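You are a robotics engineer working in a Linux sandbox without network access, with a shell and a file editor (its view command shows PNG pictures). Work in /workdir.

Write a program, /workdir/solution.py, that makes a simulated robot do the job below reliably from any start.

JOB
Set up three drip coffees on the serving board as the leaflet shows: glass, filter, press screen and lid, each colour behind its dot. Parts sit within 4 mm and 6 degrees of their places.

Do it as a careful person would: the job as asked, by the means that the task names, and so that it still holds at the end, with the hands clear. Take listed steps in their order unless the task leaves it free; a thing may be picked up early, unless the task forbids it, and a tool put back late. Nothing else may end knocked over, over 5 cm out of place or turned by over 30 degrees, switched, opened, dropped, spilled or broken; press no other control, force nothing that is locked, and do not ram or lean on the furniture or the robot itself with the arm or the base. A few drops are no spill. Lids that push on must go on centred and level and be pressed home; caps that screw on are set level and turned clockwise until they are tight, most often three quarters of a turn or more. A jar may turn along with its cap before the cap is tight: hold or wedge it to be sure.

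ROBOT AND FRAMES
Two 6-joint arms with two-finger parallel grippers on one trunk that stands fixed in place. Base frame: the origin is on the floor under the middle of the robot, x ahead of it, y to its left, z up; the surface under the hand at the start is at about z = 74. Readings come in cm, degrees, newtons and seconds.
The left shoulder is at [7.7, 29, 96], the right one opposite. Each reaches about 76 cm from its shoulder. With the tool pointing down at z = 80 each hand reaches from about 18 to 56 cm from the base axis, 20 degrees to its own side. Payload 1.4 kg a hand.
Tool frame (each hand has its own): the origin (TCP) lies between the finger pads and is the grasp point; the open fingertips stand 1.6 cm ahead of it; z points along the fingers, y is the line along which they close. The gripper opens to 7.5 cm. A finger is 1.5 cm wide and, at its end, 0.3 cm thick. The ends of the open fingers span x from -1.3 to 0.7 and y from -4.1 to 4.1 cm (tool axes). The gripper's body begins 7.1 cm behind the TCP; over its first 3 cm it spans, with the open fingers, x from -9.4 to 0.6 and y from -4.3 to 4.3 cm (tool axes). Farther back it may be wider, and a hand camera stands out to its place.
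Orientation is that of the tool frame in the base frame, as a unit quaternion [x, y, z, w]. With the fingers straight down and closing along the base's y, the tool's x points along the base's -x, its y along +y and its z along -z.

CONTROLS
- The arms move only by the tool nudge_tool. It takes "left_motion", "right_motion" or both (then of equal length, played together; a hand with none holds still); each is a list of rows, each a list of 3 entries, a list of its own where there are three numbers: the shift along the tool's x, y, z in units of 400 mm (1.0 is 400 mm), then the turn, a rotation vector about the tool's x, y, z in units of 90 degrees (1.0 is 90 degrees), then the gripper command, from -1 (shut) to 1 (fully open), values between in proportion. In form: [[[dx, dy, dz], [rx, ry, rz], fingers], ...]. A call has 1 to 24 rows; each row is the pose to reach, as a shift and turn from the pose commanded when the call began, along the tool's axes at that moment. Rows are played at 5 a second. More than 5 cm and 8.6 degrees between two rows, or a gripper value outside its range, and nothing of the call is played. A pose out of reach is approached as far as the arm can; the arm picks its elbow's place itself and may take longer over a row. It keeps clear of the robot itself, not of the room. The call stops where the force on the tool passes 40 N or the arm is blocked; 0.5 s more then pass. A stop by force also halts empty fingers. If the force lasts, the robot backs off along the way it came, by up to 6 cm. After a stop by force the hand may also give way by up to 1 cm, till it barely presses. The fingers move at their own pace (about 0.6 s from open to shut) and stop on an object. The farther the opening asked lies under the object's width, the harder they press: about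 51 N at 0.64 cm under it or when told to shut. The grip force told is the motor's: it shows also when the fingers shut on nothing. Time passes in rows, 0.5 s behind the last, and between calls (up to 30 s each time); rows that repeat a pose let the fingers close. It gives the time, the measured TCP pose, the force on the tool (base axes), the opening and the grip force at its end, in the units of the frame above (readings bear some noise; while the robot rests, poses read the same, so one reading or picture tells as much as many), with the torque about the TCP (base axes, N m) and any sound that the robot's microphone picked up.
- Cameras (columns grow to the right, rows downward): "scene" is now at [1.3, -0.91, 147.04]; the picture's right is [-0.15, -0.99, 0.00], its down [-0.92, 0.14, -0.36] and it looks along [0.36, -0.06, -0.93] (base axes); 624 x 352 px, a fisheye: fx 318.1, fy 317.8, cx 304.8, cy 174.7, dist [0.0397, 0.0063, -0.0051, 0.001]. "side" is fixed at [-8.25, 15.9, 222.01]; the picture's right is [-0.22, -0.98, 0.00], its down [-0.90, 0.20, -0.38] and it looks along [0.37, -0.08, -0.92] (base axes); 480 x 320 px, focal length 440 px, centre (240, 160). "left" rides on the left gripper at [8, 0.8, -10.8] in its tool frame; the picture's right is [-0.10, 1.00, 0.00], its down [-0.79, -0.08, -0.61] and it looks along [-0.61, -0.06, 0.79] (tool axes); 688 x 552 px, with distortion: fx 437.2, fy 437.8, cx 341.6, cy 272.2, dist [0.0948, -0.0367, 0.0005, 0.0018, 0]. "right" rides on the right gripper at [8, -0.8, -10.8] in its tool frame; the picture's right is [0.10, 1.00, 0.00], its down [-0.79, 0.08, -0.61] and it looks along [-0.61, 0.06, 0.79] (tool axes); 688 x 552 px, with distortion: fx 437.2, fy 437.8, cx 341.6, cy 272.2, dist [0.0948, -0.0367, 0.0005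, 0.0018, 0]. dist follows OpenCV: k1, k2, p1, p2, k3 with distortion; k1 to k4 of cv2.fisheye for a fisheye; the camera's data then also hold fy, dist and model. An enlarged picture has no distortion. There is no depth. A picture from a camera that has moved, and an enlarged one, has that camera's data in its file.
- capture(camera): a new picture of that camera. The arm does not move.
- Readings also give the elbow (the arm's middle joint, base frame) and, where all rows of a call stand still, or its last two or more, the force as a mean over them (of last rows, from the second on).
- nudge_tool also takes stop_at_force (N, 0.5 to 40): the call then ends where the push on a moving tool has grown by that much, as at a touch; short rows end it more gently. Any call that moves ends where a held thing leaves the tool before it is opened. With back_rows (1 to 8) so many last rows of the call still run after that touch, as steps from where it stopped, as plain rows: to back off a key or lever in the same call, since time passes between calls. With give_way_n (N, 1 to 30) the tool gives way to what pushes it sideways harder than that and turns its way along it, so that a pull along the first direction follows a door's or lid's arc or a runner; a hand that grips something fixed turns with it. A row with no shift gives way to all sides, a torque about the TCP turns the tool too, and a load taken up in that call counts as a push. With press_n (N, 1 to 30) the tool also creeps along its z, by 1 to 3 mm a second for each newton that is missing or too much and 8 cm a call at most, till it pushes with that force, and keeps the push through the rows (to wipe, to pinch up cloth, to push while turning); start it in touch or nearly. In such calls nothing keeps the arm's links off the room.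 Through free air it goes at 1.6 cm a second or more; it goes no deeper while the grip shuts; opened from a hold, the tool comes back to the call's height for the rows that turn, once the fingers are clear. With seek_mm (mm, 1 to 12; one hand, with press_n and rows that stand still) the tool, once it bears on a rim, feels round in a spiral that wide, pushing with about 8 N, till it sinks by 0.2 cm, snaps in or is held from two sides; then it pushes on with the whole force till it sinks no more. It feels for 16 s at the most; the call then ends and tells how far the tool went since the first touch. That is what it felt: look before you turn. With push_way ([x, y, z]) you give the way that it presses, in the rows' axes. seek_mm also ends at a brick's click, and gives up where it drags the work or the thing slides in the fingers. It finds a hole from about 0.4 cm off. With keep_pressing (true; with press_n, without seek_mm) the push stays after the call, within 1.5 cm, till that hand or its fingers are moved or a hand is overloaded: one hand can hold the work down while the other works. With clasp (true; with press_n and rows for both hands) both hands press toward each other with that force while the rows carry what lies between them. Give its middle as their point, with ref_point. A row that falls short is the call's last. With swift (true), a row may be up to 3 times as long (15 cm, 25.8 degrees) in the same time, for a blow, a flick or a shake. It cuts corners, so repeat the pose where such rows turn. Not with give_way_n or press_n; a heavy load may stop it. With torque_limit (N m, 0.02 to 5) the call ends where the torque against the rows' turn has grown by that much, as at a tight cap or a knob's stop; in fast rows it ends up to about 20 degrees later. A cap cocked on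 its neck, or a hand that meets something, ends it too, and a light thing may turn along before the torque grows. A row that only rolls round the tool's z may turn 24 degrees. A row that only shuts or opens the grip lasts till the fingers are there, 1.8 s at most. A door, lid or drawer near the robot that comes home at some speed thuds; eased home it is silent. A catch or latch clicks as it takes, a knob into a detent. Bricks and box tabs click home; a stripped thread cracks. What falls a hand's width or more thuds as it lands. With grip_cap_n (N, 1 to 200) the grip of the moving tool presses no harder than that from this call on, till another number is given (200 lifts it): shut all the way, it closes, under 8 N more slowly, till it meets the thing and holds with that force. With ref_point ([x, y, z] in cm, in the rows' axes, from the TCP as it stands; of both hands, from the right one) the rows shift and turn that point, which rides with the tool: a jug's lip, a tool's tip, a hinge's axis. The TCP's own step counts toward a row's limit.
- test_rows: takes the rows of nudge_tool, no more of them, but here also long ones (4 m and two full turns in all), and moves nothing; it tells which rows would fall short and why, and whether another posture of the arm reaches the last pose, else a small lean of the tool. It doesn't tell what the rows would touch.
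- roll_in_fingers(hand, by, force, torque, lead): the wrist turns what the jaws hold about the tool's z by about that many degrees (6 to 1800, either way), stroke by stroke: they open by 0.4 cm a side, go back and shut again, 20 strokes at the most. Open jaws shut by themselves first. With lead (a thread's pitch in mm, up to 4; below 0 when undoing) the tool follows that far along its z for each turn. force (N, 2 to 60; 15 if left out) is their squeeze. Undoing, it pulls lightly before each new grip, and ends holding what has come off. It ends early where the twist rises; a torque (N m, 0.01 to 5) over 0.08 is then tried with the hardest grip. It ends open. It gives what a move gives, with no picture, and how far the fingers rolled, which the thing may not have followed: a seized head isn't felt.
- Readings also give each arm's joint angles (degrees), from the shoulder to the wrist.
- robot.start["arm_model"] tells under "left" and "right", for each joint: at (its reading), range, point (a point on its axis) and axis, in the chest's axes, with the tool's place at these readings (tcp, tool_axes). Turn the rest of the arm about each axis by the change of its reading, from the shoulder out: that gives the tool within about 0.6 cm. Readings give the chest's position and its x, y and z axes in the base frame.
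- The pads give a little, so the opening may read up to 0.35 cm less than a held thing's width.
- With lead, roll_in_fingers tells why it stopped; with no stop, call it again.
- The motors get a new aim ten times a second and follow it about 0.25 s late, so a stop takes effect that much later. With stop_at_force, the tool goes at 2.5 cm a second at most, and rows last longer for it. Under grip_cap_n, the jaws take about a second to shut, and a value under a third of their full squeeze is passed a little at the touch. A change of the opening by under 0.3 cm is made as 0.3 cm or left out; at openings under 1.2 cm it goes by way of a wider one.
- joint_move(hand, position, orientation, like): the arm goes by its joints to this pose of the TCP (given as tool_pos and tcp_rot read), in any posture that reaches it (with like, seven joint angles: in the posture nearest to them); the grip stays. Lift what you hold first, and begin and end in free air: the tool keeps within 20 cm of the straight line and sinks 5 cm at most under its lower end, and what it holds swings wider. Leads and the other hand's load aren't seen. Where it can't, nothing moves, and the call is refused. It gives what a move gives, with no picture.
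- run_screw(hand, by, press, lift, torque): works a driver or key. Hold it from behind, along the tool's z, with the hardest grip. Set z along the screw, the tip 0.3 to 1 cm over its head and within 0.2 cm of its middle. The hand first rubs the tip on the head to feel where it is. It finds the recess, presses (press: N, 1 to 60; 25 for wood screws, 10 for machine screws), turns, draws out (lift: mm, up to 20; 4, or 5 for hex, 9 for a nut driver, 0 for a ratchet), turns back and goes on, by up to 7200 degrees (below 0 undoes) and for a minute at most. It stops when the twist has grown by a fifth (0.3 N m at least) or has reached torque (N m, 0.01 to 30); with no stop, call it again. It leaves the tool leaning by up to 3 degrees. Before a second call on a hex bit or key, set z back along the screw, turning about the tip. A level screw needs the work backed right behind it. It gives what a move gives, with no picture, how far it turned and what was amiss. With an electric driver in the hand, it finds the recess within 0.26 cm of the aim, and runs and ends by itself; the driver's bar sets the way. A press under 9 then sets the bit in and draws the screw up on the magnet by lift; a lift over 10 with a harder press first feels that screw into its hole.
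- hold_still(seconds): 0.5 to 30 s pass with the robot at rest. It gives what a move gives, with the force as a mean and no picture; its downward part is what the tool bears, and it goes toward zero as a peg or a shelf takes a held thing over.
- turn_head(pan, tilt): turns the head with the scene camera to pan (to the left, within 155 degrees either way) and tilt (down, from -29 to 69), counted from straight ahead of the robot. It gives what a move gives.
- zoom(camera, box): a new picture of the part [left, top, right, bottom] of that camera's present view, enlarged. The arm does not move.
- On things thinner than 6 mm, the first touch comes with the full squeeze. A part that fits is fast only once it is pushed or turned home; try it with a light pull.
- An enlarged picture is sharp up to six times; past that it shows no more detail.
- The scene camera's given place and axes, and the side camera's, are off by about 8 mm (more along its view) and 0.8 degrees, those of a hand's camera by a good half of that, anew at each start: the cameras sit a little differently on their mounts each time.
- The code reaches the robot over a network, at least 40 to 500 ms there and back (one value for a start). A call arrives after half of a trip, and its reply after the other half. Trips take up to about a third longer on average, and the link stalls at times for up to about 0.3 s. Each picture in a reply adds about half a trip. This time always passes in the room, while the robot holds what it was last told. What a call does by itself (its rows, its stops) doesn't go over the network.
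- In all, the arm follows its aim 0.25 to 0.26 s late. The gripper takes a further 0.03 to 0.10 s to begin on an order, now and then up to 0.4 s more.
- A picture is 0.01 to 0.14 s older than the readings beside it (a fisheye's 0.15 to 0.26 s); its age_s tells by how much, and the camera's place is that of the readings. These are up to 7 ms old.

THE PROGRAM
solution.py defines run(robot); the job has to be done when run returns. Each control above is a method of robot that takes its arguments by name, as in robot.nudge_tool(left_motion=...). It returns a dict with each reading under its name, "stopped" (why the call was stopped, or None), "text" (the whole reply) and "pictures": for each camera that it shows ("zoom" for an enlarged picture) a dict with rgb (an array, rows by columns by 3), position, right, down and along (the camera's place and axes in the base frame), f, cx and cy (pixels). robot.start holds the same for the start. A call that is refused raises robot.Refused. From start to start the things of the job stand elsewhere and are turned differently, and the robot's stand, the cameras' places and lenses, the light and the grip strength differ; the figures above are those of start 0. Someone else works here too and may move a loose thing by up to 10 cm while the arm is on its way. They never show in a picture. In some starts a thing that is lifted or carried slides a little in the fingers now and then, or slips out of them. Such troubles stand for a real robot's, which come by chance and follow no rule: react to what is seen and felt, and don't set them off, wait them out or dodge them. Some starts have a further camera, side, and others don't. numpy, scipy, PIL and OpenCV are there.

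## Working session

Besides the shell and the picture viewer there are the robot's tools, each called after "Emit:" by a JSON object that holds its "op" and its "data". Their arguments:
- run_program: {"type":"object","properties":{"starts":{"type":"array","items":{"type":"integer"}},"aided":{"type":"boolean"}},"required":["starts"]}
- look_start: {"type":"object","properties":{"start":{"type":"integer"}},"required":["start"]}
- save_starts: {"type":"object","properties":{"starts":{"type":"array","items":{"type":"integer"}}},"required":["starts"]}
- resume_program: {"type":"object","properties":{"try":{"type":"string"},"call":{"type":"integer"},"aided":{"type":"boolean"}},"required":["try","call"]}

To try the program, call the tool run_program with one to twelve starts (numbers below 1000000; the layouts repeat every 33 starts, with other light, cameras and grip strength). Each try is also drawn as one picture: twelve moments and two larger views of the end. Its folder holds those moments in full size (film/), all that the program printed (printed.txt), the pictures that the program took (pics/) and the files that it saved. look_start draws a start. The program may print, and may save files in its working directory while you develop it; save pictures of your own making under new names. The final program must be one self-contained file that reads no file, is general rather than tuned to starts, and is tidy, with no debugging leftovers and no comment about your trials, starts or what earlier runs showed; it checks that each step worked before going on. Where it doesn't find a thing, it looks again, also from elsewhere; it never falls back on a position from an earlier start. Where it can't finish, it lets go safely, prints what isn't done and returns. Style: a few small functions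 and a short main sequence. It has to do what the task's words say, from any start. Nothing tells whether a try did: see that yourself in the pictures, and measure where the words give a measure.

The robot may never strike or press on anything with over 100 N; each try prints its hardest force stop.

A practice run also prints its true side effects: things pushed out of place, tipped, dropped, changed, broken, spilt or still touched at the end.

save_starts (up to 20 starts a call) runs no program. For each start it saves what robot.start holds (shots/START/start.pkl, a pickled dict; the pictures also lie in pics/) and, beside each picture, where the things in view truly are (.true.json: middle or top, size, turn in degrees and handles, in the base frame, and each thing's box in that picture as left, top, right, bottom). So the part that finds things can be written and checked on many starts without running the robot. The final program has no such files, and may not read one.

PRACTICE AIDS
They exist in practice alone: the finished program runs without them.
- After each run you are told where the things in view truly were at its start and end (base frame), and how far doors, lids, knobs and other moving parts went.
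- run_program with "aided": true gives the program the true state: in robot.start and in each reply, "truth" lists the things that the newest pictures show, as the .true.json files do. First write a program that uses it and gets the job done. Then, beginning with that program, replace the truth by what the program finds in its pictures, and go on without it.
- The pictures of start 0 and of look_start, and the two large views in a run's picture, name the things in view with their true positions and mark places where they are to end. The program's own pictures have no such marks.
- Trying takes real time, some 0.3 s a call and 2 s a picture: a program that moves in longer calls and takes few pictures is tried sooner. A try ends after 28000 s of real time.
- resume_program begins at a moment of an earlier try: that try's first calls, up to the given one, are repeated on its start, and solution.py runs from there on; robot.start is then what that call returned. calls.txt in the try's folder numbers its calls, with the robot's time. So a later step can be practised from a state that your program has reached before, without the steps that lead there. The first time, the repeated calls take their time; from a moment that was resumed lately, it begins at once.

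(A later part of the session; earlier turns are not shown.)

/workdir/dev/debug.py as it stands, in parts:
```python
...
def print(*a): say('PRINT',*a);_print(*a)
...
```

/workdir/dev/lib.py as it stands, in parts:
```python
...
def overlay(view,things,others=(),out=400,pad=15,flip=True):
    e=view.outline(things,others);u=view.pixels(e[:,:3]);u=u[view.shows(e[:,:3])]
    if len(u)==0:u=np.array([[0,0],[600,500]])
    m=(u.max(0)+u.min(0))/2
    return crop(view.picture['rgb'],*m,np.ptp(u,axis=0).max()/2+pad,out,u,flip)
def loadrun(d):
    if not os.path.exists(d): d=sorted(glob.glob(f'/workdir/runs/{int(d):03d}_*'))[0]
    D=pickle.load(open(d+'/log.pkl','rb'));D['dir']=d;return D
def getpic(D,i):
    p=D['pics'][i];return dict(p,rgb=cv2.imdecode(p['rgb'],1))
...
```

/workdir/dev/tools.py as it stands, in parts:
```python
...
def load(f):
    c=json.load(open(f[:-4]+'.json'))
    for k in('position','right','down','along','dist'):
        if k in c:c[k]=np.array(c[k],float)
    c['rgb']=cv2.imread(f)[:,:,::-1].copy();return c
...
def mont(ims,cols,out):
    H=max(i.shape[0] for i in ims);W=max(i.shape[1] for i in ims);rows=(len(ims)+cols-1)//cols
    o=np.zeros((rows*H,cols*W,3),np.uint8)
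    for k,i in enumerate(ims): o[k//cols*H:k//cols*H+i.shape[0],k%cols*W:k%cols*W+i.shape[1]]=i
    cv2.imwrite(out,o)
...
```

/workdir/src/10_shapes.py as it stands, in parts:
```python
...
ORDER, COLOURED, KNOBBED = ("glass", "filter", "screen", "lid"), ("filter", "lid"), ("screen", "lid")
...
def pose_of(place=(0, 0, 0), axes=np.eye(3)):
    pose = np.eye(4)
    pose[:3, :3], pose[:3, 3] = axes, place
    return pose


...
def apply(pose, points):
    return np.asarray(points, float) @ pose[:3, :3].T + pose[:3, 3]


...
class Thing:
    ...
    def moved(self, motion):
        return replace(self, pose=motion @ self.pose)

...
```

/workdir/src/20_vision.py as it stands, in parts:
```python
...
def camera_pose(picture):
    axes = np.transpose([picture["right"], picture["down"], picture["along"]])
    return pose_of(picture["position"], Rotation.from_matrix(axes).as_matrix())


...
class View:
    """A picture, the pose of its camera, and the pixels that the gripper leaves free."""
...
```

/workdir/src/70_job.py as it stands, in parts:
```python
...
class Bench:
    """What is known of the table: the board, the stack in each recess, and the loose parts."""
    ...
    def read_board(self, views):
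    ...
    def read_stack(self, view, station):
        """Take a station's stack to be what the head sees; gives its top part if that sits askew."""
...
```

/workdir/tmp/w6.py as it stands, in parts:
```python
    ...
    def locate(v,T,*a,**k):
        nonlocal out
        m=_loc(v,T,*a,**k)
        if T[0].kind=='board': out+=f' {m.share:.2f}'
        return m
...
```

```bash
cd /workdir && cat > tmp/truths.py <<'EOF'
import re,numpy as np
num=lambda s:np.array([float(x) for x in re.findall(r'-?\d+\.?\d*(?:e-?\d+)?',s)])
TR={'012':{8:"0 1 0 -1 0 0 1 2 0 0 2 1 1 2 1 1 3 2 0 2 0 0 1 0",11:"1 1 2 -1 -2 1 1 2 1 -1 -3 1 3 1 0 0 -2 2 2 3 1 0 -2 1",12:"0 1 1 0 0 -2 0 2 0 0 -1 -2 0 3 1 1 -1 0 -1 3 1 1 -1 -1",
14:"-2 0 2 -1 0 0 -1 1 3 0 1 0 0 3 2 2 2 -1 0 2 3 1 1 -2",20:"1 -1 1 1 1 0 2 0 1 2 1 1 2 -1 0 2 1 3 2 0 -1 2 0 2",21:"1 1 0 -1 1 0 2 2 0 -1 2 1 1 1 0 1 2 2 3 3 0 0 1 2",
22:"0 1 -1 0 0 1 1 3 -2 0 -1 1 0 1 -1 1 -1 3 0 3 -3 0 -2 3",23:"0 1 1 0 1 0 -1 1 0 1 1 1 -1 1 0 3 2 2 0 1 0 2 1 0",
18:"0 -1 2 -1 1 0 1 -2 0 0 1 -1 1 -1 0 1 2 1 2 -3 0 1 2 0",19:"0 0 -1 -1 0 0 0 0 -1 0 0 1 -1 0 -1 0 0 2 0 0 -1 1 -1 2"}}
EOF
cat > tmp/w10.py <<'EOF'
exec(open('/workdir/dev/lib.py').read());exec(open('tmp/truths.py').read())
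import types
from multiprocessing import Pool
def surveys(D):
    z=[i for i,p in enumerate(D['pics']) if 'dist' not in p];return [z[k:k+3] for k in range(0,len(z),3)]
def one(s):
    D=loadrun(f'runs/012_start{s}');T=num(TR['012'][s]).reshape(4,3,2)/10;R=[]
    B=Bench(types.SimpleNamespace(start=pickle.load(open(f'shots/{s%33}/start.pkl','rb'))))
    for n,S in enumerate(surveys(D)):
        V=[View(p,camera_pose(p)@B.head.mount) for p in (getpic(D,i) for i in S[:1])]
        B.read_board(V)
        for st in range(3):B.read_stack(V[0],st)
        B.read_board(V)
        for st,stack in enumerate(B.stacks):
            if stack:
                p=stack[-1];m=locate(V[0],[p],[o for o in B.placed if o is not p],0.6,0,0,spread=[.4,.4,.01,.05,.05,.05])
                d=apply(inv(p.pose),p.moved(m.motion).place)[:2];R.append((s,len(stack)-1,st,*d,*(d-T[len(stack)-1,st])))
    return R
R=np.array(sum(Pool(2).map(one,TR['012']),[]))
for k in range(4):
    r=R[R[:,1]==k];print(ORDER[k],len(r),'err mean',r[:,5:].mean(0),'sd',r[:,5:].std(0),'by station',[r[r[:,2]==st][:,5:].mean(0) for st in range(3)])
    print('   by start',' '.join(str(r[r[:,0]==s][:,5:].mean(0)) for s in TR['012']))
EOF
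python3 tmp/w10.py
```

```text
glass 32 err mean [0.02 0.01] sd [0.03 0.03] by station [array([0.03, 0.01]), array([0.01, 0.  ]), array([0.03, 0.03])]
   by start [0.02 0.02] [0.01 0.01] [ 0.03 -0.  ] [0.04 0.03] [0.01 0.  ] [0.04 0.05] [0.04 0.  ] [ 0.02 -0.  ] [0.01 0.  ] [0.   0.03]
filter 33 err mean [ 0.04 -0.  ] sd [0.08 0.09] by station [array([ 0.03, -0.02]), array([0.03, 0.01]), array([0.07, 0.  ])]
   by start [-0.03 -0.03] [0.07 0.05] [0.09 0.03] [-0.03 -0.04] [ 0.06 -0.07] [-0.03 -0.04] [ 0.12 -0.  ] [ 0.07 -0.01] [0.05 0.1 ] [ 0.02 -0.03]
screen 30 err mean [0.02 0.  ] sd [0.12 0.1 ] by station [array([-0.06, -0.04]), array([0.05, 0.03]), array([0.06, 0.01])]
   by start [-0.1  -0.07] [0.1  0.09] [0.18 0.07] [-0.04 -0.09] [ 0.  -0.1] [-0.04 -0.02] [-0.    0.01] [-0.01 -0.02] [0.07 0.09] [-0.01  0.08]
lid 30 err mean [0.05 0.03] sd [0.03 0.04] by station [array([0.02, 0.02]), array([0.06, 0.03]), array([0.07, 0.03])]
   by start [0.04 0.04] [0.03 0.02] [ 0.04 -0.  ] [0.06 0.09] [ 0.08 -0.  ] [0.04 0.04] [0.06 0.  ] [0.04 0.04] [0.04 0.05] [ 0.05 -0.  ]
```

```bash
cd /workdir && cat > tmp/w11.py <<'EOF'
exec(open('tmp/w10.py').read().split('def one')[0])
ims=[]
for s,want in ((12,2),(22,2),(8,3)):
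    D=loadrun(f'runs/012_start{s}');T=num(TR['012'][s]).reshape(4,3,2)/10
    B=Bench(types.SimpleNamespace(start=pickle.load(open(f'shots/{s%33}/start.pkl','rb'))))
    for n,S in enumerate(surveys(D)):
        V=[View(p,camera_pose(p)@B.head.mount) for p in (getpic(D,i) for i in S[:1])]
        B.read_board(V)
        for st in range(3):B.read_stack(V[0],st)
        if [len(x) for x in B.stacks]==[want]*3:
            B.read_board(V)
            for st,stack in enumerate(B.stacks):
                P=[p.moved(pose_of((*T[k,st],0))) for k,p in enumerate(stack)]
                ims.append(overlay(V[0],P[1:],P[:1],out=400,pad=4,flip=False))
            break
mont(ims,3,'tmp/m.png')
EOF
python3 tmp/w11.py
```

```text
(no output)
```

View /workdir/tmp/m.png

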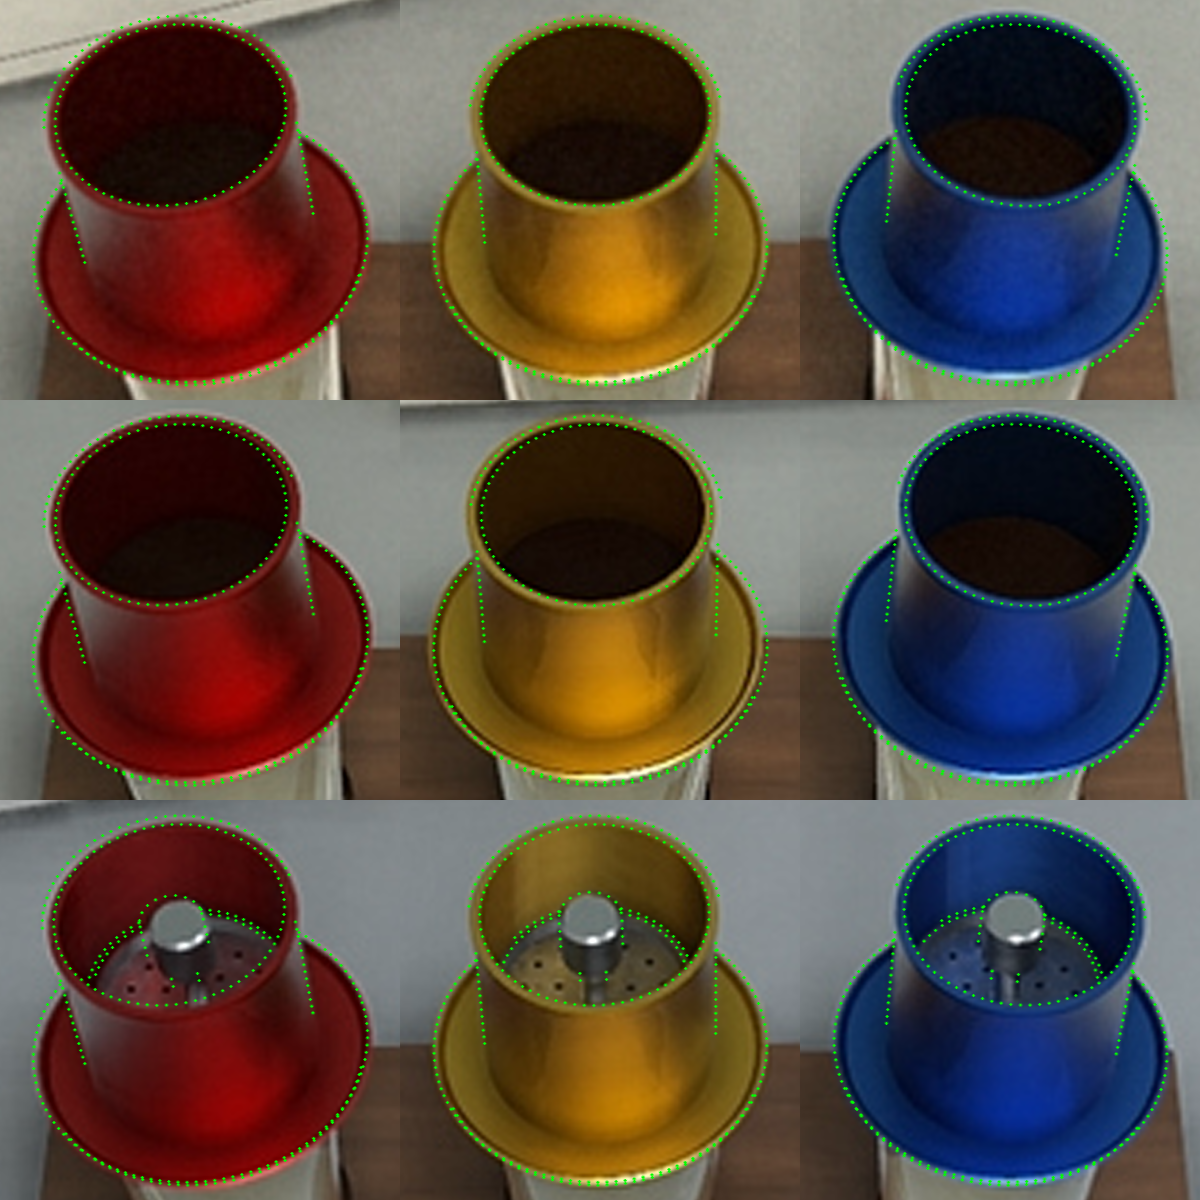

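```bash
cd /workdir && cat > tmp/w12.py <<'EOF'
exec(open('tmp/w10.py').read().split('def one')[0])
def one(a):
    run,s=a
    D=loadrun(f'runs/{run}_start{s}');T=num(TR[run][s]).reshape(4,3,2)/10;R={}
    B=Bench(types.SimpleNamespace(start=pickle.load(open(f'shots/{s%33}/start.pkl','rb'))))
    for n,S in enumerate(surveys(D)):
        V=[View(p,camera_pose(p)@B.head.mount) for p in (getpic(D,i) for i in S[:1])]
        B.read_board(V)
        for st in range(3):B.read_stack(V[0],st)
        B.read_board(V)
        for st,stack in enumerate(B.stacks):
            for k in ([0] if len(stack)==1 else [1] if len(stack)>1 else []):
                p=stack[k];m=locate(V[0],[p],[o for o in B.placed if o is not p],0.6,0,0,spread=[.4,.4,.01,.05,.05,.05])
                R[st,len(stack)]=apply(inv(p.pose),p.moved(m.motion).place)[:2]
    return [[s,st,*np.concatenate([R[st,n] for n in (1,2,3,4)]),*T[1,st]] for st in range(3)]
R=np.array(sum(Pool(2).map(one,[('012',s) for s in TR['012']]),[]))
print('start st | glass | filter@2 | @3 | @4 | true');
for st in range(3): print(R[R[:,1]==st])
print('f2-g',(R[:,4:6]-R[:,2:4]).mean(0),(R[:,4:6]-R[:,2:4]).std(0),'f2',R[:,4:6].mean(0),R[:,4:6].std(0))
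for n,a,b in(('3-2',6,4),('4-3',8,6),('4-true',8,10)):d=R[:,a:a+2]-R[:,b:b+2];print(n,d.mean(0),d.std(0))
EOF
python3 tmp/w12.py
```

```text
start st | glass | filter@2 | @3 | @4 | true
[[ 8.    0.    0.01  0.11  0.02  0.14  0.07  0.13  0.21  0.31  0.1   0.2 ]
 [11.    0.    0.11  0.09  0.17  0.14  0.25  0.14  0.29  0.19  0.1   0.2 ]
 [12.    0.    0.06  0.09  0.03  0.18  0.17  0.3   0.11  0.19  0.    0.2 ]
 [14.    0.   -0.14  0.01 -0.11  0.03 -0.07  0.03  0.05  0.15 -0.1   0.1 ]
 [20.    0.    0.09 -0.08  0.31 -0.04  0.35 -0.04  0.36  0.04  0.2   0.  ]
 [21.    0.    0.16  0.15  0.18  0.13  0.23  0.11  0.36  0.3   0.2   0.2 ]
 [22.    0.    0.07  0.12  0.23  0.24  0.24  0.23  0.23  0.32  0.1   0.3 ]
 [23.    0.    0.03  0.09  0.03  0.09  0.07  0.1   0.09  0.12 -0.1   0.1 ]
 [18.    0.    0.01 -0.1   0.01 -0.04  0.03 -0.04  0.21 -0.18  0.1  -0.2 ]
 [19.    0.   -0.01  0.05  0.02  0.07  0.11  0.05  0.11  0.04  0.    0.  ]]
[[ 8.    1.   -0.   -0.12 -0.03  0.02 -0.1   0.01 -0.06  0.05  0.    0.  ]
 [11.    1.    0.17 -0.07  0.06 -0.03  0.06  0.06  0.06 -0.1   0.1  -0.1 ]
 [12.    1.    0.13 -0.04  0.05  0.03  0.19  0.08 -0.04 -0.01  0.    0.  ]
 [14.    1.    0.21 -0.07  0.31 -0.09  0.32 -0.04  0.22  0.09  0.3   0.  ]
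 [20.    1.    0.15  0.06  0.11  0.09  0.11  0.16  0.05  0.22  0.1   0.2 ]
 [21.    1.    0.03 -0.11 -0.    0.04 -0.01 -0.01 -0.04 -0.01  0.   -0.1 ]
 [22.    1.   -0.1   0.01 -0.13  0.15 -0.11  0.17 -0.26  0.07 -0.2   0.  ]
 [23.    1.    0.1   0.01  0.03  0.15 -0.02  0.16  0.    0.15  0.    0.1 ]
 [18.    1.    0.18 -0.1   0.13 -0.06  0.21  0.1  -0.04 -0.02  0.    0.  ]
 [19.    1.   -0.08 -0.08 -0.02 -0.11 -0.15  0.07 -0.17 -0.02 -0.1   0.  ]]
[[ 8.    2.    0.04  0.06  0.22  0.06  0.23  0.07  0.32  0.1   0.2   0.1 ]
 [11.    2.   -0.16  0.11 -0.11  0.24  0.05  0.21 -0.19  0.15 -0.3   0.1 ]
 [12.    2.    0.   -0.16  0.09 -0.12  0.22 -0.07 -0.   -0.21 -0.1  -0.2 ]
 [14.    2.    0.05  0.05  0.03  0.03  0.14 -0.09  0.16 -0.03  0.1   0.  ]
 [20.    2.    0.08  0.02  0.17  0.04  0.15  0.02  0.21  0.12  0.1   0.1 ]
 [21.    2.    0.13  0.1   0.13 -0.08  0.28  0.1   0.33  0.1   0.2   0.1 ]
 [22.    2.    0.04  0.08  0.05  0.01  0.09  0.15  0.06  0.13 -0.1   0.1 ]
 [23.    2.    0.13 -0.01  0.14  0.03  0.21  0.09  0.25  0.12  0.1   0.1 ]
 [18.    2.    0.15  0.    0.21  0.11  0.35  0.1   0.27 -0.08  0.1  -0.1 ]
 [19.    2.   -0.01  0.03 -0.04  0.04  0.06  0.16  0.1   0.09  0.    0.1 ]]
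f2-g [0.02 0.04] [0.08 0.07] f2 [0.08 0.05] [0.11 0.09]
3-2 [0.05 0.03] [0.07 0.07]
4-3 [-0.02 -0.  ] [0.11 0.1 ]
4-true [0.07 0.03] [0.09 0.04]
```

```bash
cd /workdir && ls && wc -l src/*.py && cat src/10_shapes.py src/20_vision.py
```

```text
build.sh
dev
pics
runs
shots
solution.py
src
start0
tmp
  191 src/10_shapes.py
  208 src/20_vision.py
  125 src/30_survey.py
  134 src/40_arm.py
   93 src/50_plan.py
  150 src/60_hands.py
  165 src/70_job.py
 1066 total
"""Set up three drip coffees: glasses, filters, press screens and lids, in the leaflet's order.

All parts are round, so they are found by matching the outlines of their known shapes to the
edges in a picture. The head camera lays out the table and checks every step; the hand cameras
steer each grasp and each placing. Lengths are in cm, angles in degrees, poses are 4 x 4.
"""
from collections import namedtuple
from contextlib import suppress
from dataclasses import dataclass, replace
from functools import cached_property
from itertools import islice, product

import cv2
import numpy as np
from numpy.lib.stride_tricks import sliding_window_view
from numpy.linalg import inv, norm
from scipy.spatial.transform import Rotation


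class Setback(Exception):
    """A step went wrong in a way that a fresh look at the table may mend."""


# ---------------------------------------------------------------- shapes

TABLE = 74.0
UP = np.array([0.0, 0.0, 1.0])
HUES = {"red": 0.0, "yellow": 45.0, "blue": 218.0}
ORDER, COLOURED, KNOBBED = ("glass", "filter", "screen", "lid"), ("filter", "lid"), ("screen", "lid")

# hull: (radius, height) from the foot up.
# rings: (radius, height, side, half); side 1 is darker inside, -1 darker outside, 0 either;
#        half 1 shows only toward the viewer, -1 only against the background, 0 all round.
# walls: (radius, height, radius, height, side) of the stretches whose silhouette shows.
Shape = namedtuple("Shape", "hull rings walls")
SHAPES = {
    "glass": Shape(
        [(2.2, 0), (2.4, 0.2), (2.9, 7.5)],
        [(2.9, 7.5, 1, 0), (2.62, 7.5, -1, 0), (2.4, 0.2, 0, 1)],
        [(2.41, 0.3, 2.88, 7.2, 0)]),
    "filter": Shape(
        [(2.1, 0), (2.37, 0.25), (2.37, 0.59), (3.75, 0.6), (3.9, 0.9), (2.7, 0.91), (2.7, 5.45),
         (2.8, 5.55), (2.8, 5.8)],
        [(2.55, 5.8, 1, 0), (2.8, 5.8, 0, -1), (3.9, 0.9, 0, 0), (3.78, 0.6, 0, 1)],
        [(2.7, 1.2, 2.7, 5.4, 0)]),
    "screen": Shape(
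        [(2.1, 0), (2.3, 0.15), (2.3, 0.65), (0.3, 0.66), (0.3, 1.8), (0.7, 2.0), (0.7, 3.2)],
        [(2.3, 0.65, 0, 0), (2.18, 0.65, 0, 0), (2.3, 0.15, 0, 1), (0.7, 3.15, 0, -1)],
        [(0.3, 0.7, 0.3, 1.8, 0), (0.7, 2.0, 0.7, 3.1, 0)]),
    "lid": Shape(
        [(2.15, 0), (2.33, 0.2), (2.33, 0.69), (2.9, 0.7), (2.9, 0.9), (2.0, 1.17), (0.55, 1.3),
         (0.75, 1.65), (0.75, 2.7), (0.65, 2.8)],
        [(2.9, 0.9, 0, 0), (2.9, 0.7, 0, 1), (0.7, 2.77, 1, -1)],
        [(0.75, 1.65, 0.75, 2.7, 1)]),
}
COFFEE = 2.4
BOARD_HALF, BOARD_TOP = np.array([6.0, 15.75]), 2.2
RECESSES = [(1.0, 10.5), (1.0, 0.0), (1.0, -10.5)]
RECESS_RADIUS, DOT_RADIUS, DOT_X = 2.61, 1.05, -4.25

# Silhouette of one finger in the tool frame, y counted outward from its pad.
FINGER = np.array([
    (0.63, 2.40, -5.2), (0.63, 1.90, -3.8), (0.64, 1.35, -2.5), (0.65, 0.93, -1.5),
    (0.65, 0.66, -0.5), (0.66, 0.49, 0.5), (0.66, 0.31, 1.45), (0.6, 0.29, 1.6), (0.6, 0.04, 1.6),
    (-0.49, 0.0, 1.3), (-1.52, 0.02, 0.3), (-2.59, 0.06, -1.0), (-4.27, 0.10, -2.5)])


def pose_of(place=(0, 0, 0), axes=np.eye(3)):
    pose = np.eye(4)
    pose[:3, :3], pose[:3, 3] = axes, place
    return pose


def turn(vector):
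    return Rotation.from_rotvec(vector, degrees=True).as_matrix()


def spin_of(pose):
    return Rotation.from_matrix(pose[:3, :3]).as_rotvec(degrees=True)


def about(pivot, axes, shift=0.0):
    """The motion that turns about a point and then shifts."""
    return pose_of(pivot - axes @ pivot + shift, axes)


def apply(pose, points):
    return np.asarray(points, float) @ pose[:3, :3].T + pose[:3, 3]


def unit(vectors):
    return vectors / (norm(vectors, axis=-1, keepdims=True) + 1e-9)


def bearing(vector):
    return np.degrees(np.arctan2(vector[1], vector[0]))


def ring(radius, height, side=0, middle=(0, 0), toward=0.0, span=360):
    """Edge samples of a level arc, as rows of point, tangent and dark side."""
    count = max(6, int(radius * span / 12))
    angle = np.radians(toward + span * ((np.arange(count) + 0.5) / count - 0.5))
    cos, sin, one = np.cos(angle), np.sin(angle), np.ones(count)
    return np.c_[middle[0] + radius * cos, middle[1] + radius * sin, height * one,
                 -sin, cos, 0 * one, side * one]


def line(start, end, side=0):
    """Edge samples of a straight edge; side 1 is darker on its left."""
    way = np.subtract(end, start)
    count = max(2, int(norm(way) / 0.25))
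    points = start + ((np.arange(count) + 0.5) / count)[:, None] * way
    return np.c_[points, np.tile([*unit(way), side], (count, 1))]


def round_edges(shape, eye):
    toward = bearing(eye)
    edges = [ring(r, z, side, toward=toward + 180 * (half < 0 and eye[2] > z), span=170 if half else 360)
             for r, z, side, half in shape.rings]
    for r0, z0, r1, z1, side in shape.walls:
        level = r0 + (r1 - r0) * (eye[2] - z0) / (z1 - z0)
        graze = np.arccos(np.clip(level / norm(eye[:2]), -1, 1))
        for sign in (1, -1):
            angle = np.radians(toward) + sign * graze
            out = np.array([np.cos(angle), np.sin(angle), 0])
            edges.append(line(r0 * out + z0 * UP, r1 * out + z1 * UP, side * sign))
    return edges


def board_edges(eye):
    corners = [np.r_[BOARD_HALF * s, BOARD_TOP] for s in ((-1, -1), (1, -1), (1, 1), (-1, 1))]
    edges = [line(a, b, int(np.cross(b - a, eye - a)[2] > 0))
             for a, b in zip(corners, corners[1:] + corners[:1])]
    for x, y in RECESSES:
        edges += [ring(RECESS_RADIUS, BOARD_TOP, 1, (x, y)), ring(DOT_RADIUS, BOARD_TOP, 0, (DOT_X, y))]
    return edges


def finger_outlines(gap):
    return [(FINGER + [0, gap / 2, 0]) * [1, sign, 1] for sign in (1, -1)]


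@dataclass(eq=False)
class Thing:
    """A part, the board or a pair of open fingers; a part's origin is the middle of its foot."""
    kind: str
    pose: np.ndarray
    colour: str = ""

    @property
    def place(self):
        return self.pose[:3, 3]

    @property
    def size(self):
        """Radius and height of a part."""
        return np.max(SHAPES[self.kind].hull, axis=0)

    def moved(self, motion):
        return replace(self, pose=motion @ self.pose)

    def edges(self, eye):
        eye = apply(inv(self.pose), eye)
        if self.kind == "board":
            edges = board_edges(eye)
        elif self.kind == "fingers":
            edges = [line(a, b, side) for outline, side in zip(finger_outlines(7.5), (1, -1))
                     for a, b in zip(outline, outline[1:])]
        else:
            edges = round_edges(SHAPES[self.kind], eye)
        edges = np.vstack(edges)
        return np.c_[apply(self.pose, edges[:, :3]), edges[:, 3:6] @ self.pose[:3, :3].T, edges[:, 6]]

    def hides(self, points, eye, margin):
        """Which points this thing, grown by the margin, hides from the eye."""
        hidden = np.zeros(len(points), bool)
        if self.kind not in SHAPES:
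            return hidden
        points, eye = apply(inv(self.pose), points), apply(inv(self.pose), eye)
        rays, middle = unit(eye - points), UP * self.size[1] / 2
        near = norm(np.cross(middle - points, rays), axis=1) < 5.5
        points, rays = points[near], rays[near]
        lengths = ((middle - points) * rays).sum(1)[:, None] + np.arange(-5, 5, 0.15)
        path = points[:, None] + np.clip(lengths, 0.1, norm(eye - points, axis=1)[:, None])[..., None] * rays[:, None]
        radii, heights = np.transpose(SHAPES[self.kind].hull)
        out = np.hypot(path[..., 0], path[..., 1])
        solid = out < np.interp(path[..., 2], heights, radii + margin, 0, 0)
        if self.kind == "filter":
            solid &= (out > 2.4) | (path[..., 2] < COFFEE)
        hidden[near] = solid.any(1)
        return hidden

# ---------------------------------------------------------------- matching outlines to pictures

# share of the outline that lies on edges; merit is that less a toll for an unlikely motion
Match = namedtuple("Match", "motion share merit")


def camera_pose(picture):
    axes = np.transpose([picture["right"], picture["down"], picture["along"]])
    return pose_of(picture["position"], Rotation.from_matrix(axes).as_matrix())


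def to_pixels(picture, points):
    """Pixels of points given in the camera's own frame."""
    depth = np.maximum(points[..., 2], 1e-3)
    x, y = points[..., 0] / depth, points[..., 1] / depth
    r2 = x * x + y * y + 1e-12
    if picture.get("model") == "fisheye":
        angle = np.arctan(np.sqrt(r2))
        gain = angle * np.polyval([*picture["dist"][::-1], 1], angle ** 2) / np.sqrt(r2)
        x, y = x * gain, y * gain
    elif "dist" in picture:
        k1, k2, p1, p2, k3 = picture["dist"]
        gain = np.polyval([k3, k2, k1, 1], np.minimum(r2, 1.5))
        x, y = (x * gain + 2 * p1 * x * y + p2 * (r2 + 2 * x * x),
                y * gain + 2 * p2 * x * y + p1 * (r2 + 2 * y * y))
    return np.stack([x * picture["f"] + picture["cx"],
                     y * picture.get("fy", picture["f"]) + picture["cy"]], -1)


def sample(image, pixels):
    pixels = pixels.astype(np.float32)
    return cv2.remap(image, pixels[..., 0], pixels[..., 1], cv2.INTER_LINEAR, borderMode=cv2.BORDER_REPLICATE)


class View:
    """A picture, the pose of its camera, and the pixels that the gripper leaves free."""

    def __init__(self, picture, pose):
        self.picture, self.pose = picture, pose
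        self.image = cv2.GaussianBlur(picture["rgb"].astype(np.float32), (0, 0), 0.8)
        self.free = np.pad(np.ones(np.subtract(self.image.shape[:2], 6), np.uint8), 3)

    @property
    def eye(self):
        return self.pose[:3, 3]

    def pixels(self, points):
        return to_pixels(self.picture, apply(inv(self.pose), points))

    def scale(self, point):
        """Pixels per cm at a point."""
        return self.picture["f"] / max(apply(inv(self.pose), point)[2], 1.0)

    def shows(self, points):
        return sample(self.free, self.pixels(points)[None])[0] > 0 if len(points) else np.zeros(0, bool)

    def outline(self, things, others=()):
        """The edge samples of the things that lie in the picture and that no thing hides."""
        found = []
        for thing in things:
            edges = thing.edges(self.eye)
            edges = edges[self.shows(edges[:, :3])]
            for other in (*things, *others):
                edges = edges[~other.hides(edges[:, :3], self.eye, -0.04 if other is thing else 0.12)]
            found.append(edges)
        return np.vstack(found)

    def trace(self, edges):
        """Pixels of edge samples, and the unit normals that point to their left."""
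        pixels = self.pixels(edges[:, :3])
        along = unit(self.pixels(edges[:, :3] + 0.01 * edges[:, 3:6]) - pixels)
        return pixels, along[:, ::-1] * [1, -1]

    @cached_property
    def edge_maps(self):
        """Edge evidence at half size for 16 directions: darker that way, then either way."""
        small = cv2.pyrDown(self.image)
        level = cv2.GaussianBlur(small.mean(2), (0, 0), 3)[..., None] + 40
        gx, gy = (cv2.Sobel(small, -1, *d) / level for d in ((1, 0), (0, 1)))
        maps = np.zeros((32, *small.shape[:2]), np.float32)
        for k, angle in enumerate(np.arange(16) * np.pi / 8):
            across = gx * np.float32(np.cos(angle)) + gy * np.float32(np.sin(angle))
            slant = norm(gy * np.float32(np.cos(angle)) - gx * np.float32(np.sin(angle)), axis=2)
            for index, step in ((k, -across.sum(2) / 3 ** 0.5), (k + 16, norm(across, axis=2))):
                step = np.maximum(step - slant, 0)
                maps[index] = cv2.dilate(step / (step + 0.5), np.ones((3, 3)))
        maps[:, self.free[::2, ::2] == 0] = 0.15
        return maps

    def best_shift(self, edges, reach):
        """Score and pixel shift of the best overlay of the edges within reach pixels."""
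        pixels, normals = self.trace(edges)
        normals = normals * np.where(edges[:, 6:] < 0, -1, 1)
        kinds = np.round(np.arctan2(normals[:, 1], normals[:, 0]) * 8 / np.pi).astype(int) % 16
        half = int(reach / 2) + 1
        _, height, width = self.edge_maps.shape
        total = np.full((2 * half + 1, 2 * half + 1), 0.15 * len(edges), np.float32)
        for kind, (x, y) in zip(kinds + 16 * (edges[:, 6] == 0), np.round(pixels / 2).astype(int) - half):
            x0, y0, x1, y1 = max(x, 0), max(y, 0), min(x + len(total), width), min(y + len(total), height)
            if x0 < x1 and y0 < y1:
                total[y0 - y:y1 - y, x0 - x:x1 - x] += self.edge_maps[kind, y0:y1, x0:x1] - 0.15
        _, score, _, at = cv2.minMaxLoc(cv2.blur(total, (2, 2)) + total)
        return score / 2 / max(len(edges), 1), 2.0 * (np.array(at) - half)

    def nearest_edges(self, edges, reach):
        """For each sample: pixels along its normal to the likeliest edge, and that edge's contrast."""
        pixels, normals = self.trace(edges)
        offsets = np.arange(-reach - 1.5, reach + 1.6, 0.5)
        lines = pixels[:, None] + offsets[:, None] * normals[:, None]
        along = normals[:, None, ::-1] * [1, -1]
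        profile = sum(sample(self.image, lines + k * along) for k in (-1.5, 0, 1.5)) / 3
        step = (profile[:, :-4] - profile[:, 4:]) / (profile.mean((1, 2))[:, None, None] + 40)
        side = edges[:, 6:]
        step = np.where(side == 0, norm(step, axis=2), side * step.sum(2) / 3 ** 0.5)
        before, middle, after, offsets = step[:, :-2], step[:, 1:-1], step[:, 2:], offsets[3:-3]
        peaks = np.where((middle > before) & (middle >= after), np.maximum(middle, 0), 0)
        best = np.arange(len(edges)), (np.sqrt(peaks) * np.exp(-(offsets / reach) ** 2)).argmax(1)
        fine = 0.25 * (before - after) / np.minimum(before - 2 * middle + after, -1e-6)
        return offsets[best[1]] + np.clip(fine[best], -0.5, 0.5), peaks[best]

    def is_grey(self, points):
        rgb = np.median(sample(self.image, self.pixels(points)[None])[0], axis=0)
        return rgb.min() > max(0.65 * rgb.max(), 18)

    def colour_at(self, points):
        """Name of the colour that most of the points show, or "" if there is none."""
        rgb = sample(self.image, self.pixels(points)[None])
        hue, saturation, _ = cv2.cvtColor(rgb, cv2.COLOR_RGB2HSV)[0].T
        shares = {name: np.mean((abs((hue - at + 180) % 360 - 180) < 20) & (saturation > 0.4))
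                  for name, at in HUES.items()}
        name = max(shares, key=shares.get)
        return name if shares[name] > 0.5 else ""


def moved_edges(edges, motion):
    return np.c_[apply(motion, edges[:, :3]), edges[:, 3:6] @ motion[:3, :3].T, edges[:, 6]]


def refine(view, outline, motion, spread, reaches):
    """Move an outline as one body, from a first motion on, till it lies on the picture's edges.

    spread tells how far off it may be: cm along x, y, z and degrees about them.
    """
    if len(outline) < 12:
        return Match(motion, 0.0, 0.0)
    origin = outline[:, :3].mean(0)
    for reach in reaches:
        edges = moved_edges(outline, motion)
        offsets, contrast = view.nearest_edges(edges, reach)
        pixels, normals = view.trace(edges)
        slopes = ((view.pixels(edges[:, :3] + 0.01 * np.eye(3)[:, None]) - pixels) * normals).sum(2).T / 0.01
        pivot = apply(motion, origin)
        slopes = np.c_[slopes, np.radians(np.cross(edges[:, :3] - pivot, slopes))]
        gone = np.r_[pivot - origin, spin_of(motion)]
        prior, step = 1 / np.square(spread), np.zeros(6)
        for _ in range(6):
            weights = contrast / (contrast + 0.1) / (1 + ((offsets - slopes @ step) / (reach / 3)) ** 2)
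            step = np.linalg.solve(slopes.T * weights @ slopes + np.diag(prior),
                                   slopes.T * weights @ offsets - prior * gone)
        motion = about(pivot, turn(step[3:]), step[:3]) @ motion
    share = np.mean(contrast / (contrast + 0.05) * np.exp(-(offsets - slopes @ step) ** 2))
    return Match(motion, share, share - 0.015 * prior @ (gone + step) ** 2)


def best_match(view, things, others, motions, spread, reaches):
    """The best fit from several first motions, the first of which decides what is in sight."""
    outline = view.outline([thing.moved(motions[0]) for thing in things], others)
    outline = moved_edges(outline, inv(motions[0]))
    return max((refine(view, outline, motion, spread, reaches) for motion in motions), key=lambda match: match.merit)


def locate(view, things, others=(), reach=2.0, depth=1.5, lean=4.0, spread=None):
    """Search for the things around where they are thought to be, then refine the best guesses.

    They may be reach cm off across the view, depth cm along it, and lean by lean degrees.
    """
    edges = view.outline(things, others)
    if len(edges) < 12:
        return Match(np.eye(4), 0.0, 0.0)
    middle = np.median(edges[:, :3], axis=0)
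    ray, scale = unit(middle - view.eye), view.scale(middle)
    level = unit(np.cross(ray, UP))
    guesses = []
    for far, pitch, roll in product(steps(depth, 0.5), steps(lean, 3.0), steps(min(lean, 6.0), 4.0)):
        motion = about(middle, turn(pitch * level + roll * ray), far * ray)
        score, shift = view.best_shift(moved_edges(edges[::len(edges) // 200 + 1], motion), reach * scale)
        aim = middle + view.pose[:3, :2] @ shift / scale
        swing = turn(np.degrees(np.cross(ray, unit(aim - view.eye))))
        guesses.append((score, about(view.eye, swing) @ motion))
    guesses.sort(key=lambda guess: -guess[0])
    spread = spread or [max(reach, depth)] * 3 + [lean, lean, lean if things[-1].kind == "board" else 0.2]
    starts = [motion for _, motion in guesses[:8]] + [np.eye(4)]
    match = best_match(view, things, others, starts, spread, (5, 3, 2))
    for _ in range(3):
        pivot, last = apply(match.motion, middle), match
        hops = [about(pivot, turn(pitch * min(lean, 2.0) * level), (far * ray + 3 * drop * np.cross(ray, level) / scale))
                for far, pitch, drop in product((0, -0.4, 0.4), (0, -1, 1), (0, -1, 1)) if abs(pitch) + abs(drop) < 2]
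        match = best_match(view, things, others, [hop @ match.motion for hop in hops], spread, (3, 2, 1.5))
        if match.merit < last.merit + 0.02:
            break
    return best_match(view, things, others, [match.motion], spread, (2, 1.5, 1.5))


def steps(limit, step):
    count = int(np.ceil(limit / step - 0.3))
    return step * np.arange(-count, count + 1)
```

```bash
cd /workdir && cat src/30_survey.py src/40_arm.py
```

```text
# ---------------------------------------------------------------- finding things on the table

UPRIGHT = [3, 3, 0.02, 0.1, 0.1, 0.1]
CELLS = np.array(list(product(np.arange(24, 84, 6.0), np.arange(-66, 67, 6.0), [TABLE])))
LEAST_SHARE = {"filter": 0.42, "glass": 0.45, "lid": 0.4, "screen": 0.4}


def slide_to(view, thing, shift):
    """The motion along the table that moves a thing's picture by so many pixels."""
    ray = thing.place + view.pose[:3, :2] @ shift / view.scale(thing.place) - view.eye
    return pose_of(view.eye + ray * (thing.place[2] - view.eye[2]) / ray[2] - thing.place)


def find_board(view, load, slack):
    """The board; load stands on it, in its frame, and slack scales its height and lean."""
    fits = []
    for x in (40, 47, 54, 61):
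        guesses = []
        for y, yaw in product(range(-18, 19, 9), range(-24, 25, 3)):
            board = Thing("board", pose_of((x, y, TABLE), turn(yaw * UP)))
            score, shift = view.best_shift(board.edges(view.eye)[::6], 5 * view.scale(board.place))
            guesses.append((score, board.moved(slide_to(view, board, shift))))
        board = max(guesses, key=lambda guess: guess[0])[1]
        match = locate(view, [board], [part.moved(board.pose) for part in load], 1.5, 3 * slack, 2 * slack,
                       spread=[3, 3, 3 * slack, 2 * slack, 2 * slack, 3])
        fits.append((match.share, board.moved(match.motion)))
    share, board = max(fits, key=lambda fit: fit[0])
    if share < 0.4:
        raise Setback("the board is not found")
    return board


def dot_colours(view, board):
    colours = [view.colour_at(apply(board.pose, ring(0.5, BOARD_TOP, 0, (DOT_X, y))[:, :3])) for _, y in RECESSES]
    if sorted(colours) != sorted(HUES):
        raise Setback("the dots cannot be told apart")
    return colours


def shown_colour(view, part):
    """The colour of a filter's wall or of a lid's top."""
    toward = bearing(apply(inv(part.pose), view.eye))
    spots = (ring(2.7, 3.0, toward=toward, span=100) if part.kind == "filter"
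             else ring(2.0, 1.17, toward=toward, span=200))
    return view.colour_at(apply(part.pose, spots[:, :3]))


def seen_at(view, part, others):
    """The part as the head sees it in or near its seat, or None."""
    match = locate(view, [part], others, 1.2, 0.0, 6.0, spread=[0.5, 0.5, 0.15, 5.0, 5.0, 0.2])
    seen = part.moved(match.motion)
    if part.kind in KNOBBED and not view.is_grey(apply(seen.pose, ring(0.3, seen.size[1])[:, :3])):
        return None
    fits = match.share > (0.56 if part.kind == "lid" else 0.38)
    return seen if fits and (not part.colour or shown_colour(view, seen) == part.colour) else None


def candidates(view, kind, cells):
    """Parts of a kind that may stand in these cells of the table, with how well each fits."""
    for cell in cells:
        part = Thing(kind, pose_of(cell))
        score, shift = view.best_shift(view.outline([part])[::2], 3.8 * view.scale(cell))
        if score < 0.22:
            continue
        starts = [slide_to(view, part, shift + nudge) for nudge in ((0, 0), (0, 3), (0, -3))]
        match = best_match(view, [part], (), starts, UPRIGHT, (3, 2, 1.5, 1.5))
        part = part.moved(match.motion)
        if kind in COLOURED:
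            part.colour = shown_colour(view, part)
        if match.share > LEAST_SHARE[kind] and (part.colour or kind not in COLOURED):
            yield match.share, part, view


def stands_free(part, things, margin):
    """Whether a part's footprint keeps a margin from those of the things."""
    for thing in things:
        local = apply(inv(thing.pose), part.place)[:2]
        room = (abs(local) - BOARD_HALF).max() if thing.kind == "board" else norm(local) - thing.size[0]
        if room < part.size[0] + margin:
            return False
    return True


def find_parts(views, wanted, known):
    """Those of the wanted (kind, colour) pairs that the views show standing beside the known things."""
    off_centre = [abs(view.pixels(CELLS) / view.free.shape[::-1] - 0.5).max(1) for view in views]
    cells = [CELLS[(np.argmin(off_centre, 0) == k) & (off < 0.5)] for k, off in enumerate(off_centre)]
    wanted, found = list(wanted), []
    for kind in [kind for kind in LEAST_SHARE if kind in dict(wanted)]:
        options = [option for view, own in zip(views, cells) for option in candidates(view, kind, own)]
        for _, part, view in sorted(options, key=lambda option: -option[0]):
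            if ((kind, part.colour) in wanted and stands_free(part, known + found, -1.2)
                    and len(view.outline([part], known + found)) > 0.5 * len(view.outline([part]))):
                wanted.remove((kind, part.colour))
                found.append(part)
    return found


class Head:
    def __init__(self, robot):
        self.robot, self.mount, self.pan, self.scene = robot, np.eye(4), None, None

    def views(self, pan, aims, half):
        """Enlarged views round the aims, reaching half pixels of the plain picture to each side."""
        if pan != self.pan:
            self.robot.turn_head(pan=pan, tilt=58)
            self.pan, self.scene = pan, self.robot.capture(camera="scene")["pictures"]["scene"]
        scene = self.scene
        middles = View(scene, camera_pose(scene) @ self.mount).pixels(aims)
        views = []
        for x, y in np.clip(middles, half, np.subtract(scene["rgb"].shape[1::-1], half)).tolist():
            picture = self.robot.zoom(camera="scene", box=[x - half, y - half, x + half, y + half])["pictures"]["zoom"]
            views.append(View(picture, camera_pose(picture) @ self.mount))
        return views

    def level(self, views, board):
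        """Correct the camera's pose so that the board lies flat on the table; gives the board."""
        fix = about(views[0].eye, turn(np.degrees(np.cross(board.pose[:3, 2], UP))))
        fix = pose_of(UP * (TABLE - apply(fix, board.place)[2])) @ fix
        self.mount = self.mount @ inv(views[0].pose) @ fix @ views[0].pose
        for view in views:
            view.pose = fix @ view.pose
        return board.moved(fix)


# ---------------------------------------------------------------- an arm with its camera

FULL_STRETCH = 51.35


def tool_axes(heading, tilt):
    """Fingers pointing down, then tilted forward along a heading; they close level."""
    return Rotation.from_euler("ZY", [heading, 180 - tilt], degrees=True).as_matrix()


def between(start, goal, share):
    return about(start[:3, 3], turn(share * spin_of(goal @ inv(start))), share * (goal - start)[:3, 3]) @ start


def apart(a, b):
    """Distance and angle between two poses."""
    return norm((a - b)[:3, 3]), norm(spin_of(inv(a) @ b))


def steps_along(corners, pace, swing):
    """Poses on the straight lines through the corners, at most pace cm and swing degrees apart."""
    poses = []
    for start, goal in zip(corners, corners[1:]):
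        count = int(max(np.divide(apart(start, goal), (pace, swing))) + 0.99)
        poses += [between(start, goal, (k + 1) / count) for k in range(count)]
    return poses or corners[-1:]


def shifted(pose, shift):
    return pose_of(shift) @ pose


class Arm:
    """Poses are where the tool truly is: the motors' reading plus the error that the camera saw."""

    def __init__(self, robot, name):
        self.robot, self.name = robot, name
        self.side = 1 if name == "left" else -1
        self.shoulder = np.array([6.0, 30.0 * self.side, 96.0])
        self.rest = pose_of((22, 48 * self.side, 98), tool_axes(40 * self.side, 10))
        self.ready = pose_of((44, 22 * self.side, 94), tool_axes(-12 * self.side, 27))
        self.error = np.eye(4)
        self.opening = 7.5
        self.held = self.source = None
        self.note(robot.start)
        self.mount = self.given_mount = None

    def note(self, reply):
        axes = Rotation.from_quat(reply[self.name + "_tcp_rot"]).as_matrix()
        self.reading = pose_of(reply[self.name + "_tool_pos"], axes)
        self.gap = reply[self.name + "_finger_gap"]

    @property
    def pose(self):
        return about(self.reading[:3, 3], self.error[:3, :3], self.error[:3, 3]) @ self.reading

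    def correct(self, motion):
        """Take in that fixed things appeared moved by this motion, if the arm can be that far off."""
        true = inv(motion) @ self.pose
        distance, angle = apart(true, self.reading)
        if distance < 3.2 and angle < 12:
            self.error = pose_of((true - self.reading)[:3, 3], true[:3, :3] @ self.reading[:3, :3].T)
        return distance < 3.2 and angle < 12

    def look(self):
        picture = self.robot.capture(camera=self.name)["pictures"][self.name]
        self.reading = camera_pose(picture) @ inv(self.given_mount)
        view = View(picture, self.pose @ self.mount)
        for outline in finger_outlines(self.gap):
            corners = np.vstack([outline, outline[0] - 2 * UP, outline[-1] + (-4, 0, -4)])
            hull = cv2.convexHull(view.pixels(apply(self.pose, corners)).astype(np.int32))
            cv2.fillPoly(view.free, [hull], 0)
            cv2.polylines(view.free, [hull], True, 0, 9)
        view.free[int(view.pixels(apply(self.pose, (0.7, 0, -6.0)))[1]):] = 0
        return view

    def calibrate(self):
        """Find how the camera sits on the gripper from the outline of the open fingers."""
        picture = self.robot.capture(camera=self.name)["pictures"][self.name]
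        self.mount = self.given_mount = inv(self.reading) @ camera_pose(picture)
        view, fingers = View(picture, self.mount), Thing("fingers", np.eye(4))
        match = locate(view, [fingers], reach=1.6, depth=1.2, lean=0, spread=[0.7] * 6)
        if match.share > 0.35:
            self.mount = inv(match.motion) @ self.mount

    def as_read(self, pose):
        return pose_of(pose[:3, 3] - self.error[:3, 3], self.error[:3, :3].T @ pose[:3, :3])

    def stretch(self, pose):
        """Distance from the shoulder to the wrist's first joint."""
        pose = self.as_read(pose)
        wrist = apply(pose, (-4.4, 0, -16.67))
        out = unit((wrist - self.shoulder) * (1, 1, 0))
        along = unit(out * (pose[:3, 2] @ out) + UP * pose[2, 2])
        return norm(wrist - 7.38 * along - self.shoulder - 2 * out)

    def within_reach(self, pose):
        """The pose, drawn toward the shoulder as far as the arm's length asks."""
        for _ in range(3):
            excess = max(self.stretch(pose) - FULL_STRETCH, 0)
            pose = shifted(pose, excess * unit((self.shoulder - pose[:3, 3]) * (1, 1, 0)))
        return pose

    def rows(self, poses):
        moves = [inv(self.reading) @ self.as_read(self.within_reach(pose)) for pose in poses]
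        return {self.name + "_motion": [[(move[:3, 3] / 40).tolist(), (spin_of(move) / 90).tolist(),
                                         self.opening / 3.75 - 1] for move in moves]}

    def reaches(self, first, second):
        return "fall short" not in self.robot.test_rows(**self.rows([self.ready, first, self.ready, second]))["text"]

    def move(self, *goals, pace=4.0):
        """Go along straight lines through the goals, at pace cm a row, easing out at the end."""
        poses = [self.pose] + steps_along([self.pose, *goals], pace, 7)
        poses[-1:] = [between(poses[-2], poses[-1], 0.7), poses[-1]]
        for first in range(1, len(poses), 24):
            part = poses[first:first + 24]
            reply = self.robot.nudge_tool(**self.rows(part))
            self.note(reply)
            if reply["stopped"] or apart(self.pose, self.within_reach(part[-1]))[0] > 0.9 and first + 24 < len(poses):
                raise Setback(f"the {self.name} arm did not get there ({reply['stopped'] or 'out of reach'})")

    def settle(self, *goals):
        """Move slowly, and make up for what the joints' friction left undone."""
        self.move(*goals, pace=1.5)
        for _ in range(3):
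            if apart(self.pose, goals[-1])[0] > 0.15:
                self.move(goals[-1])

    def set_fingers(self, opening, **options):
        self.opening = opening
        self.note(self.robot.nudge_tool(**self.rows([self.pose] * 5), **options))
```

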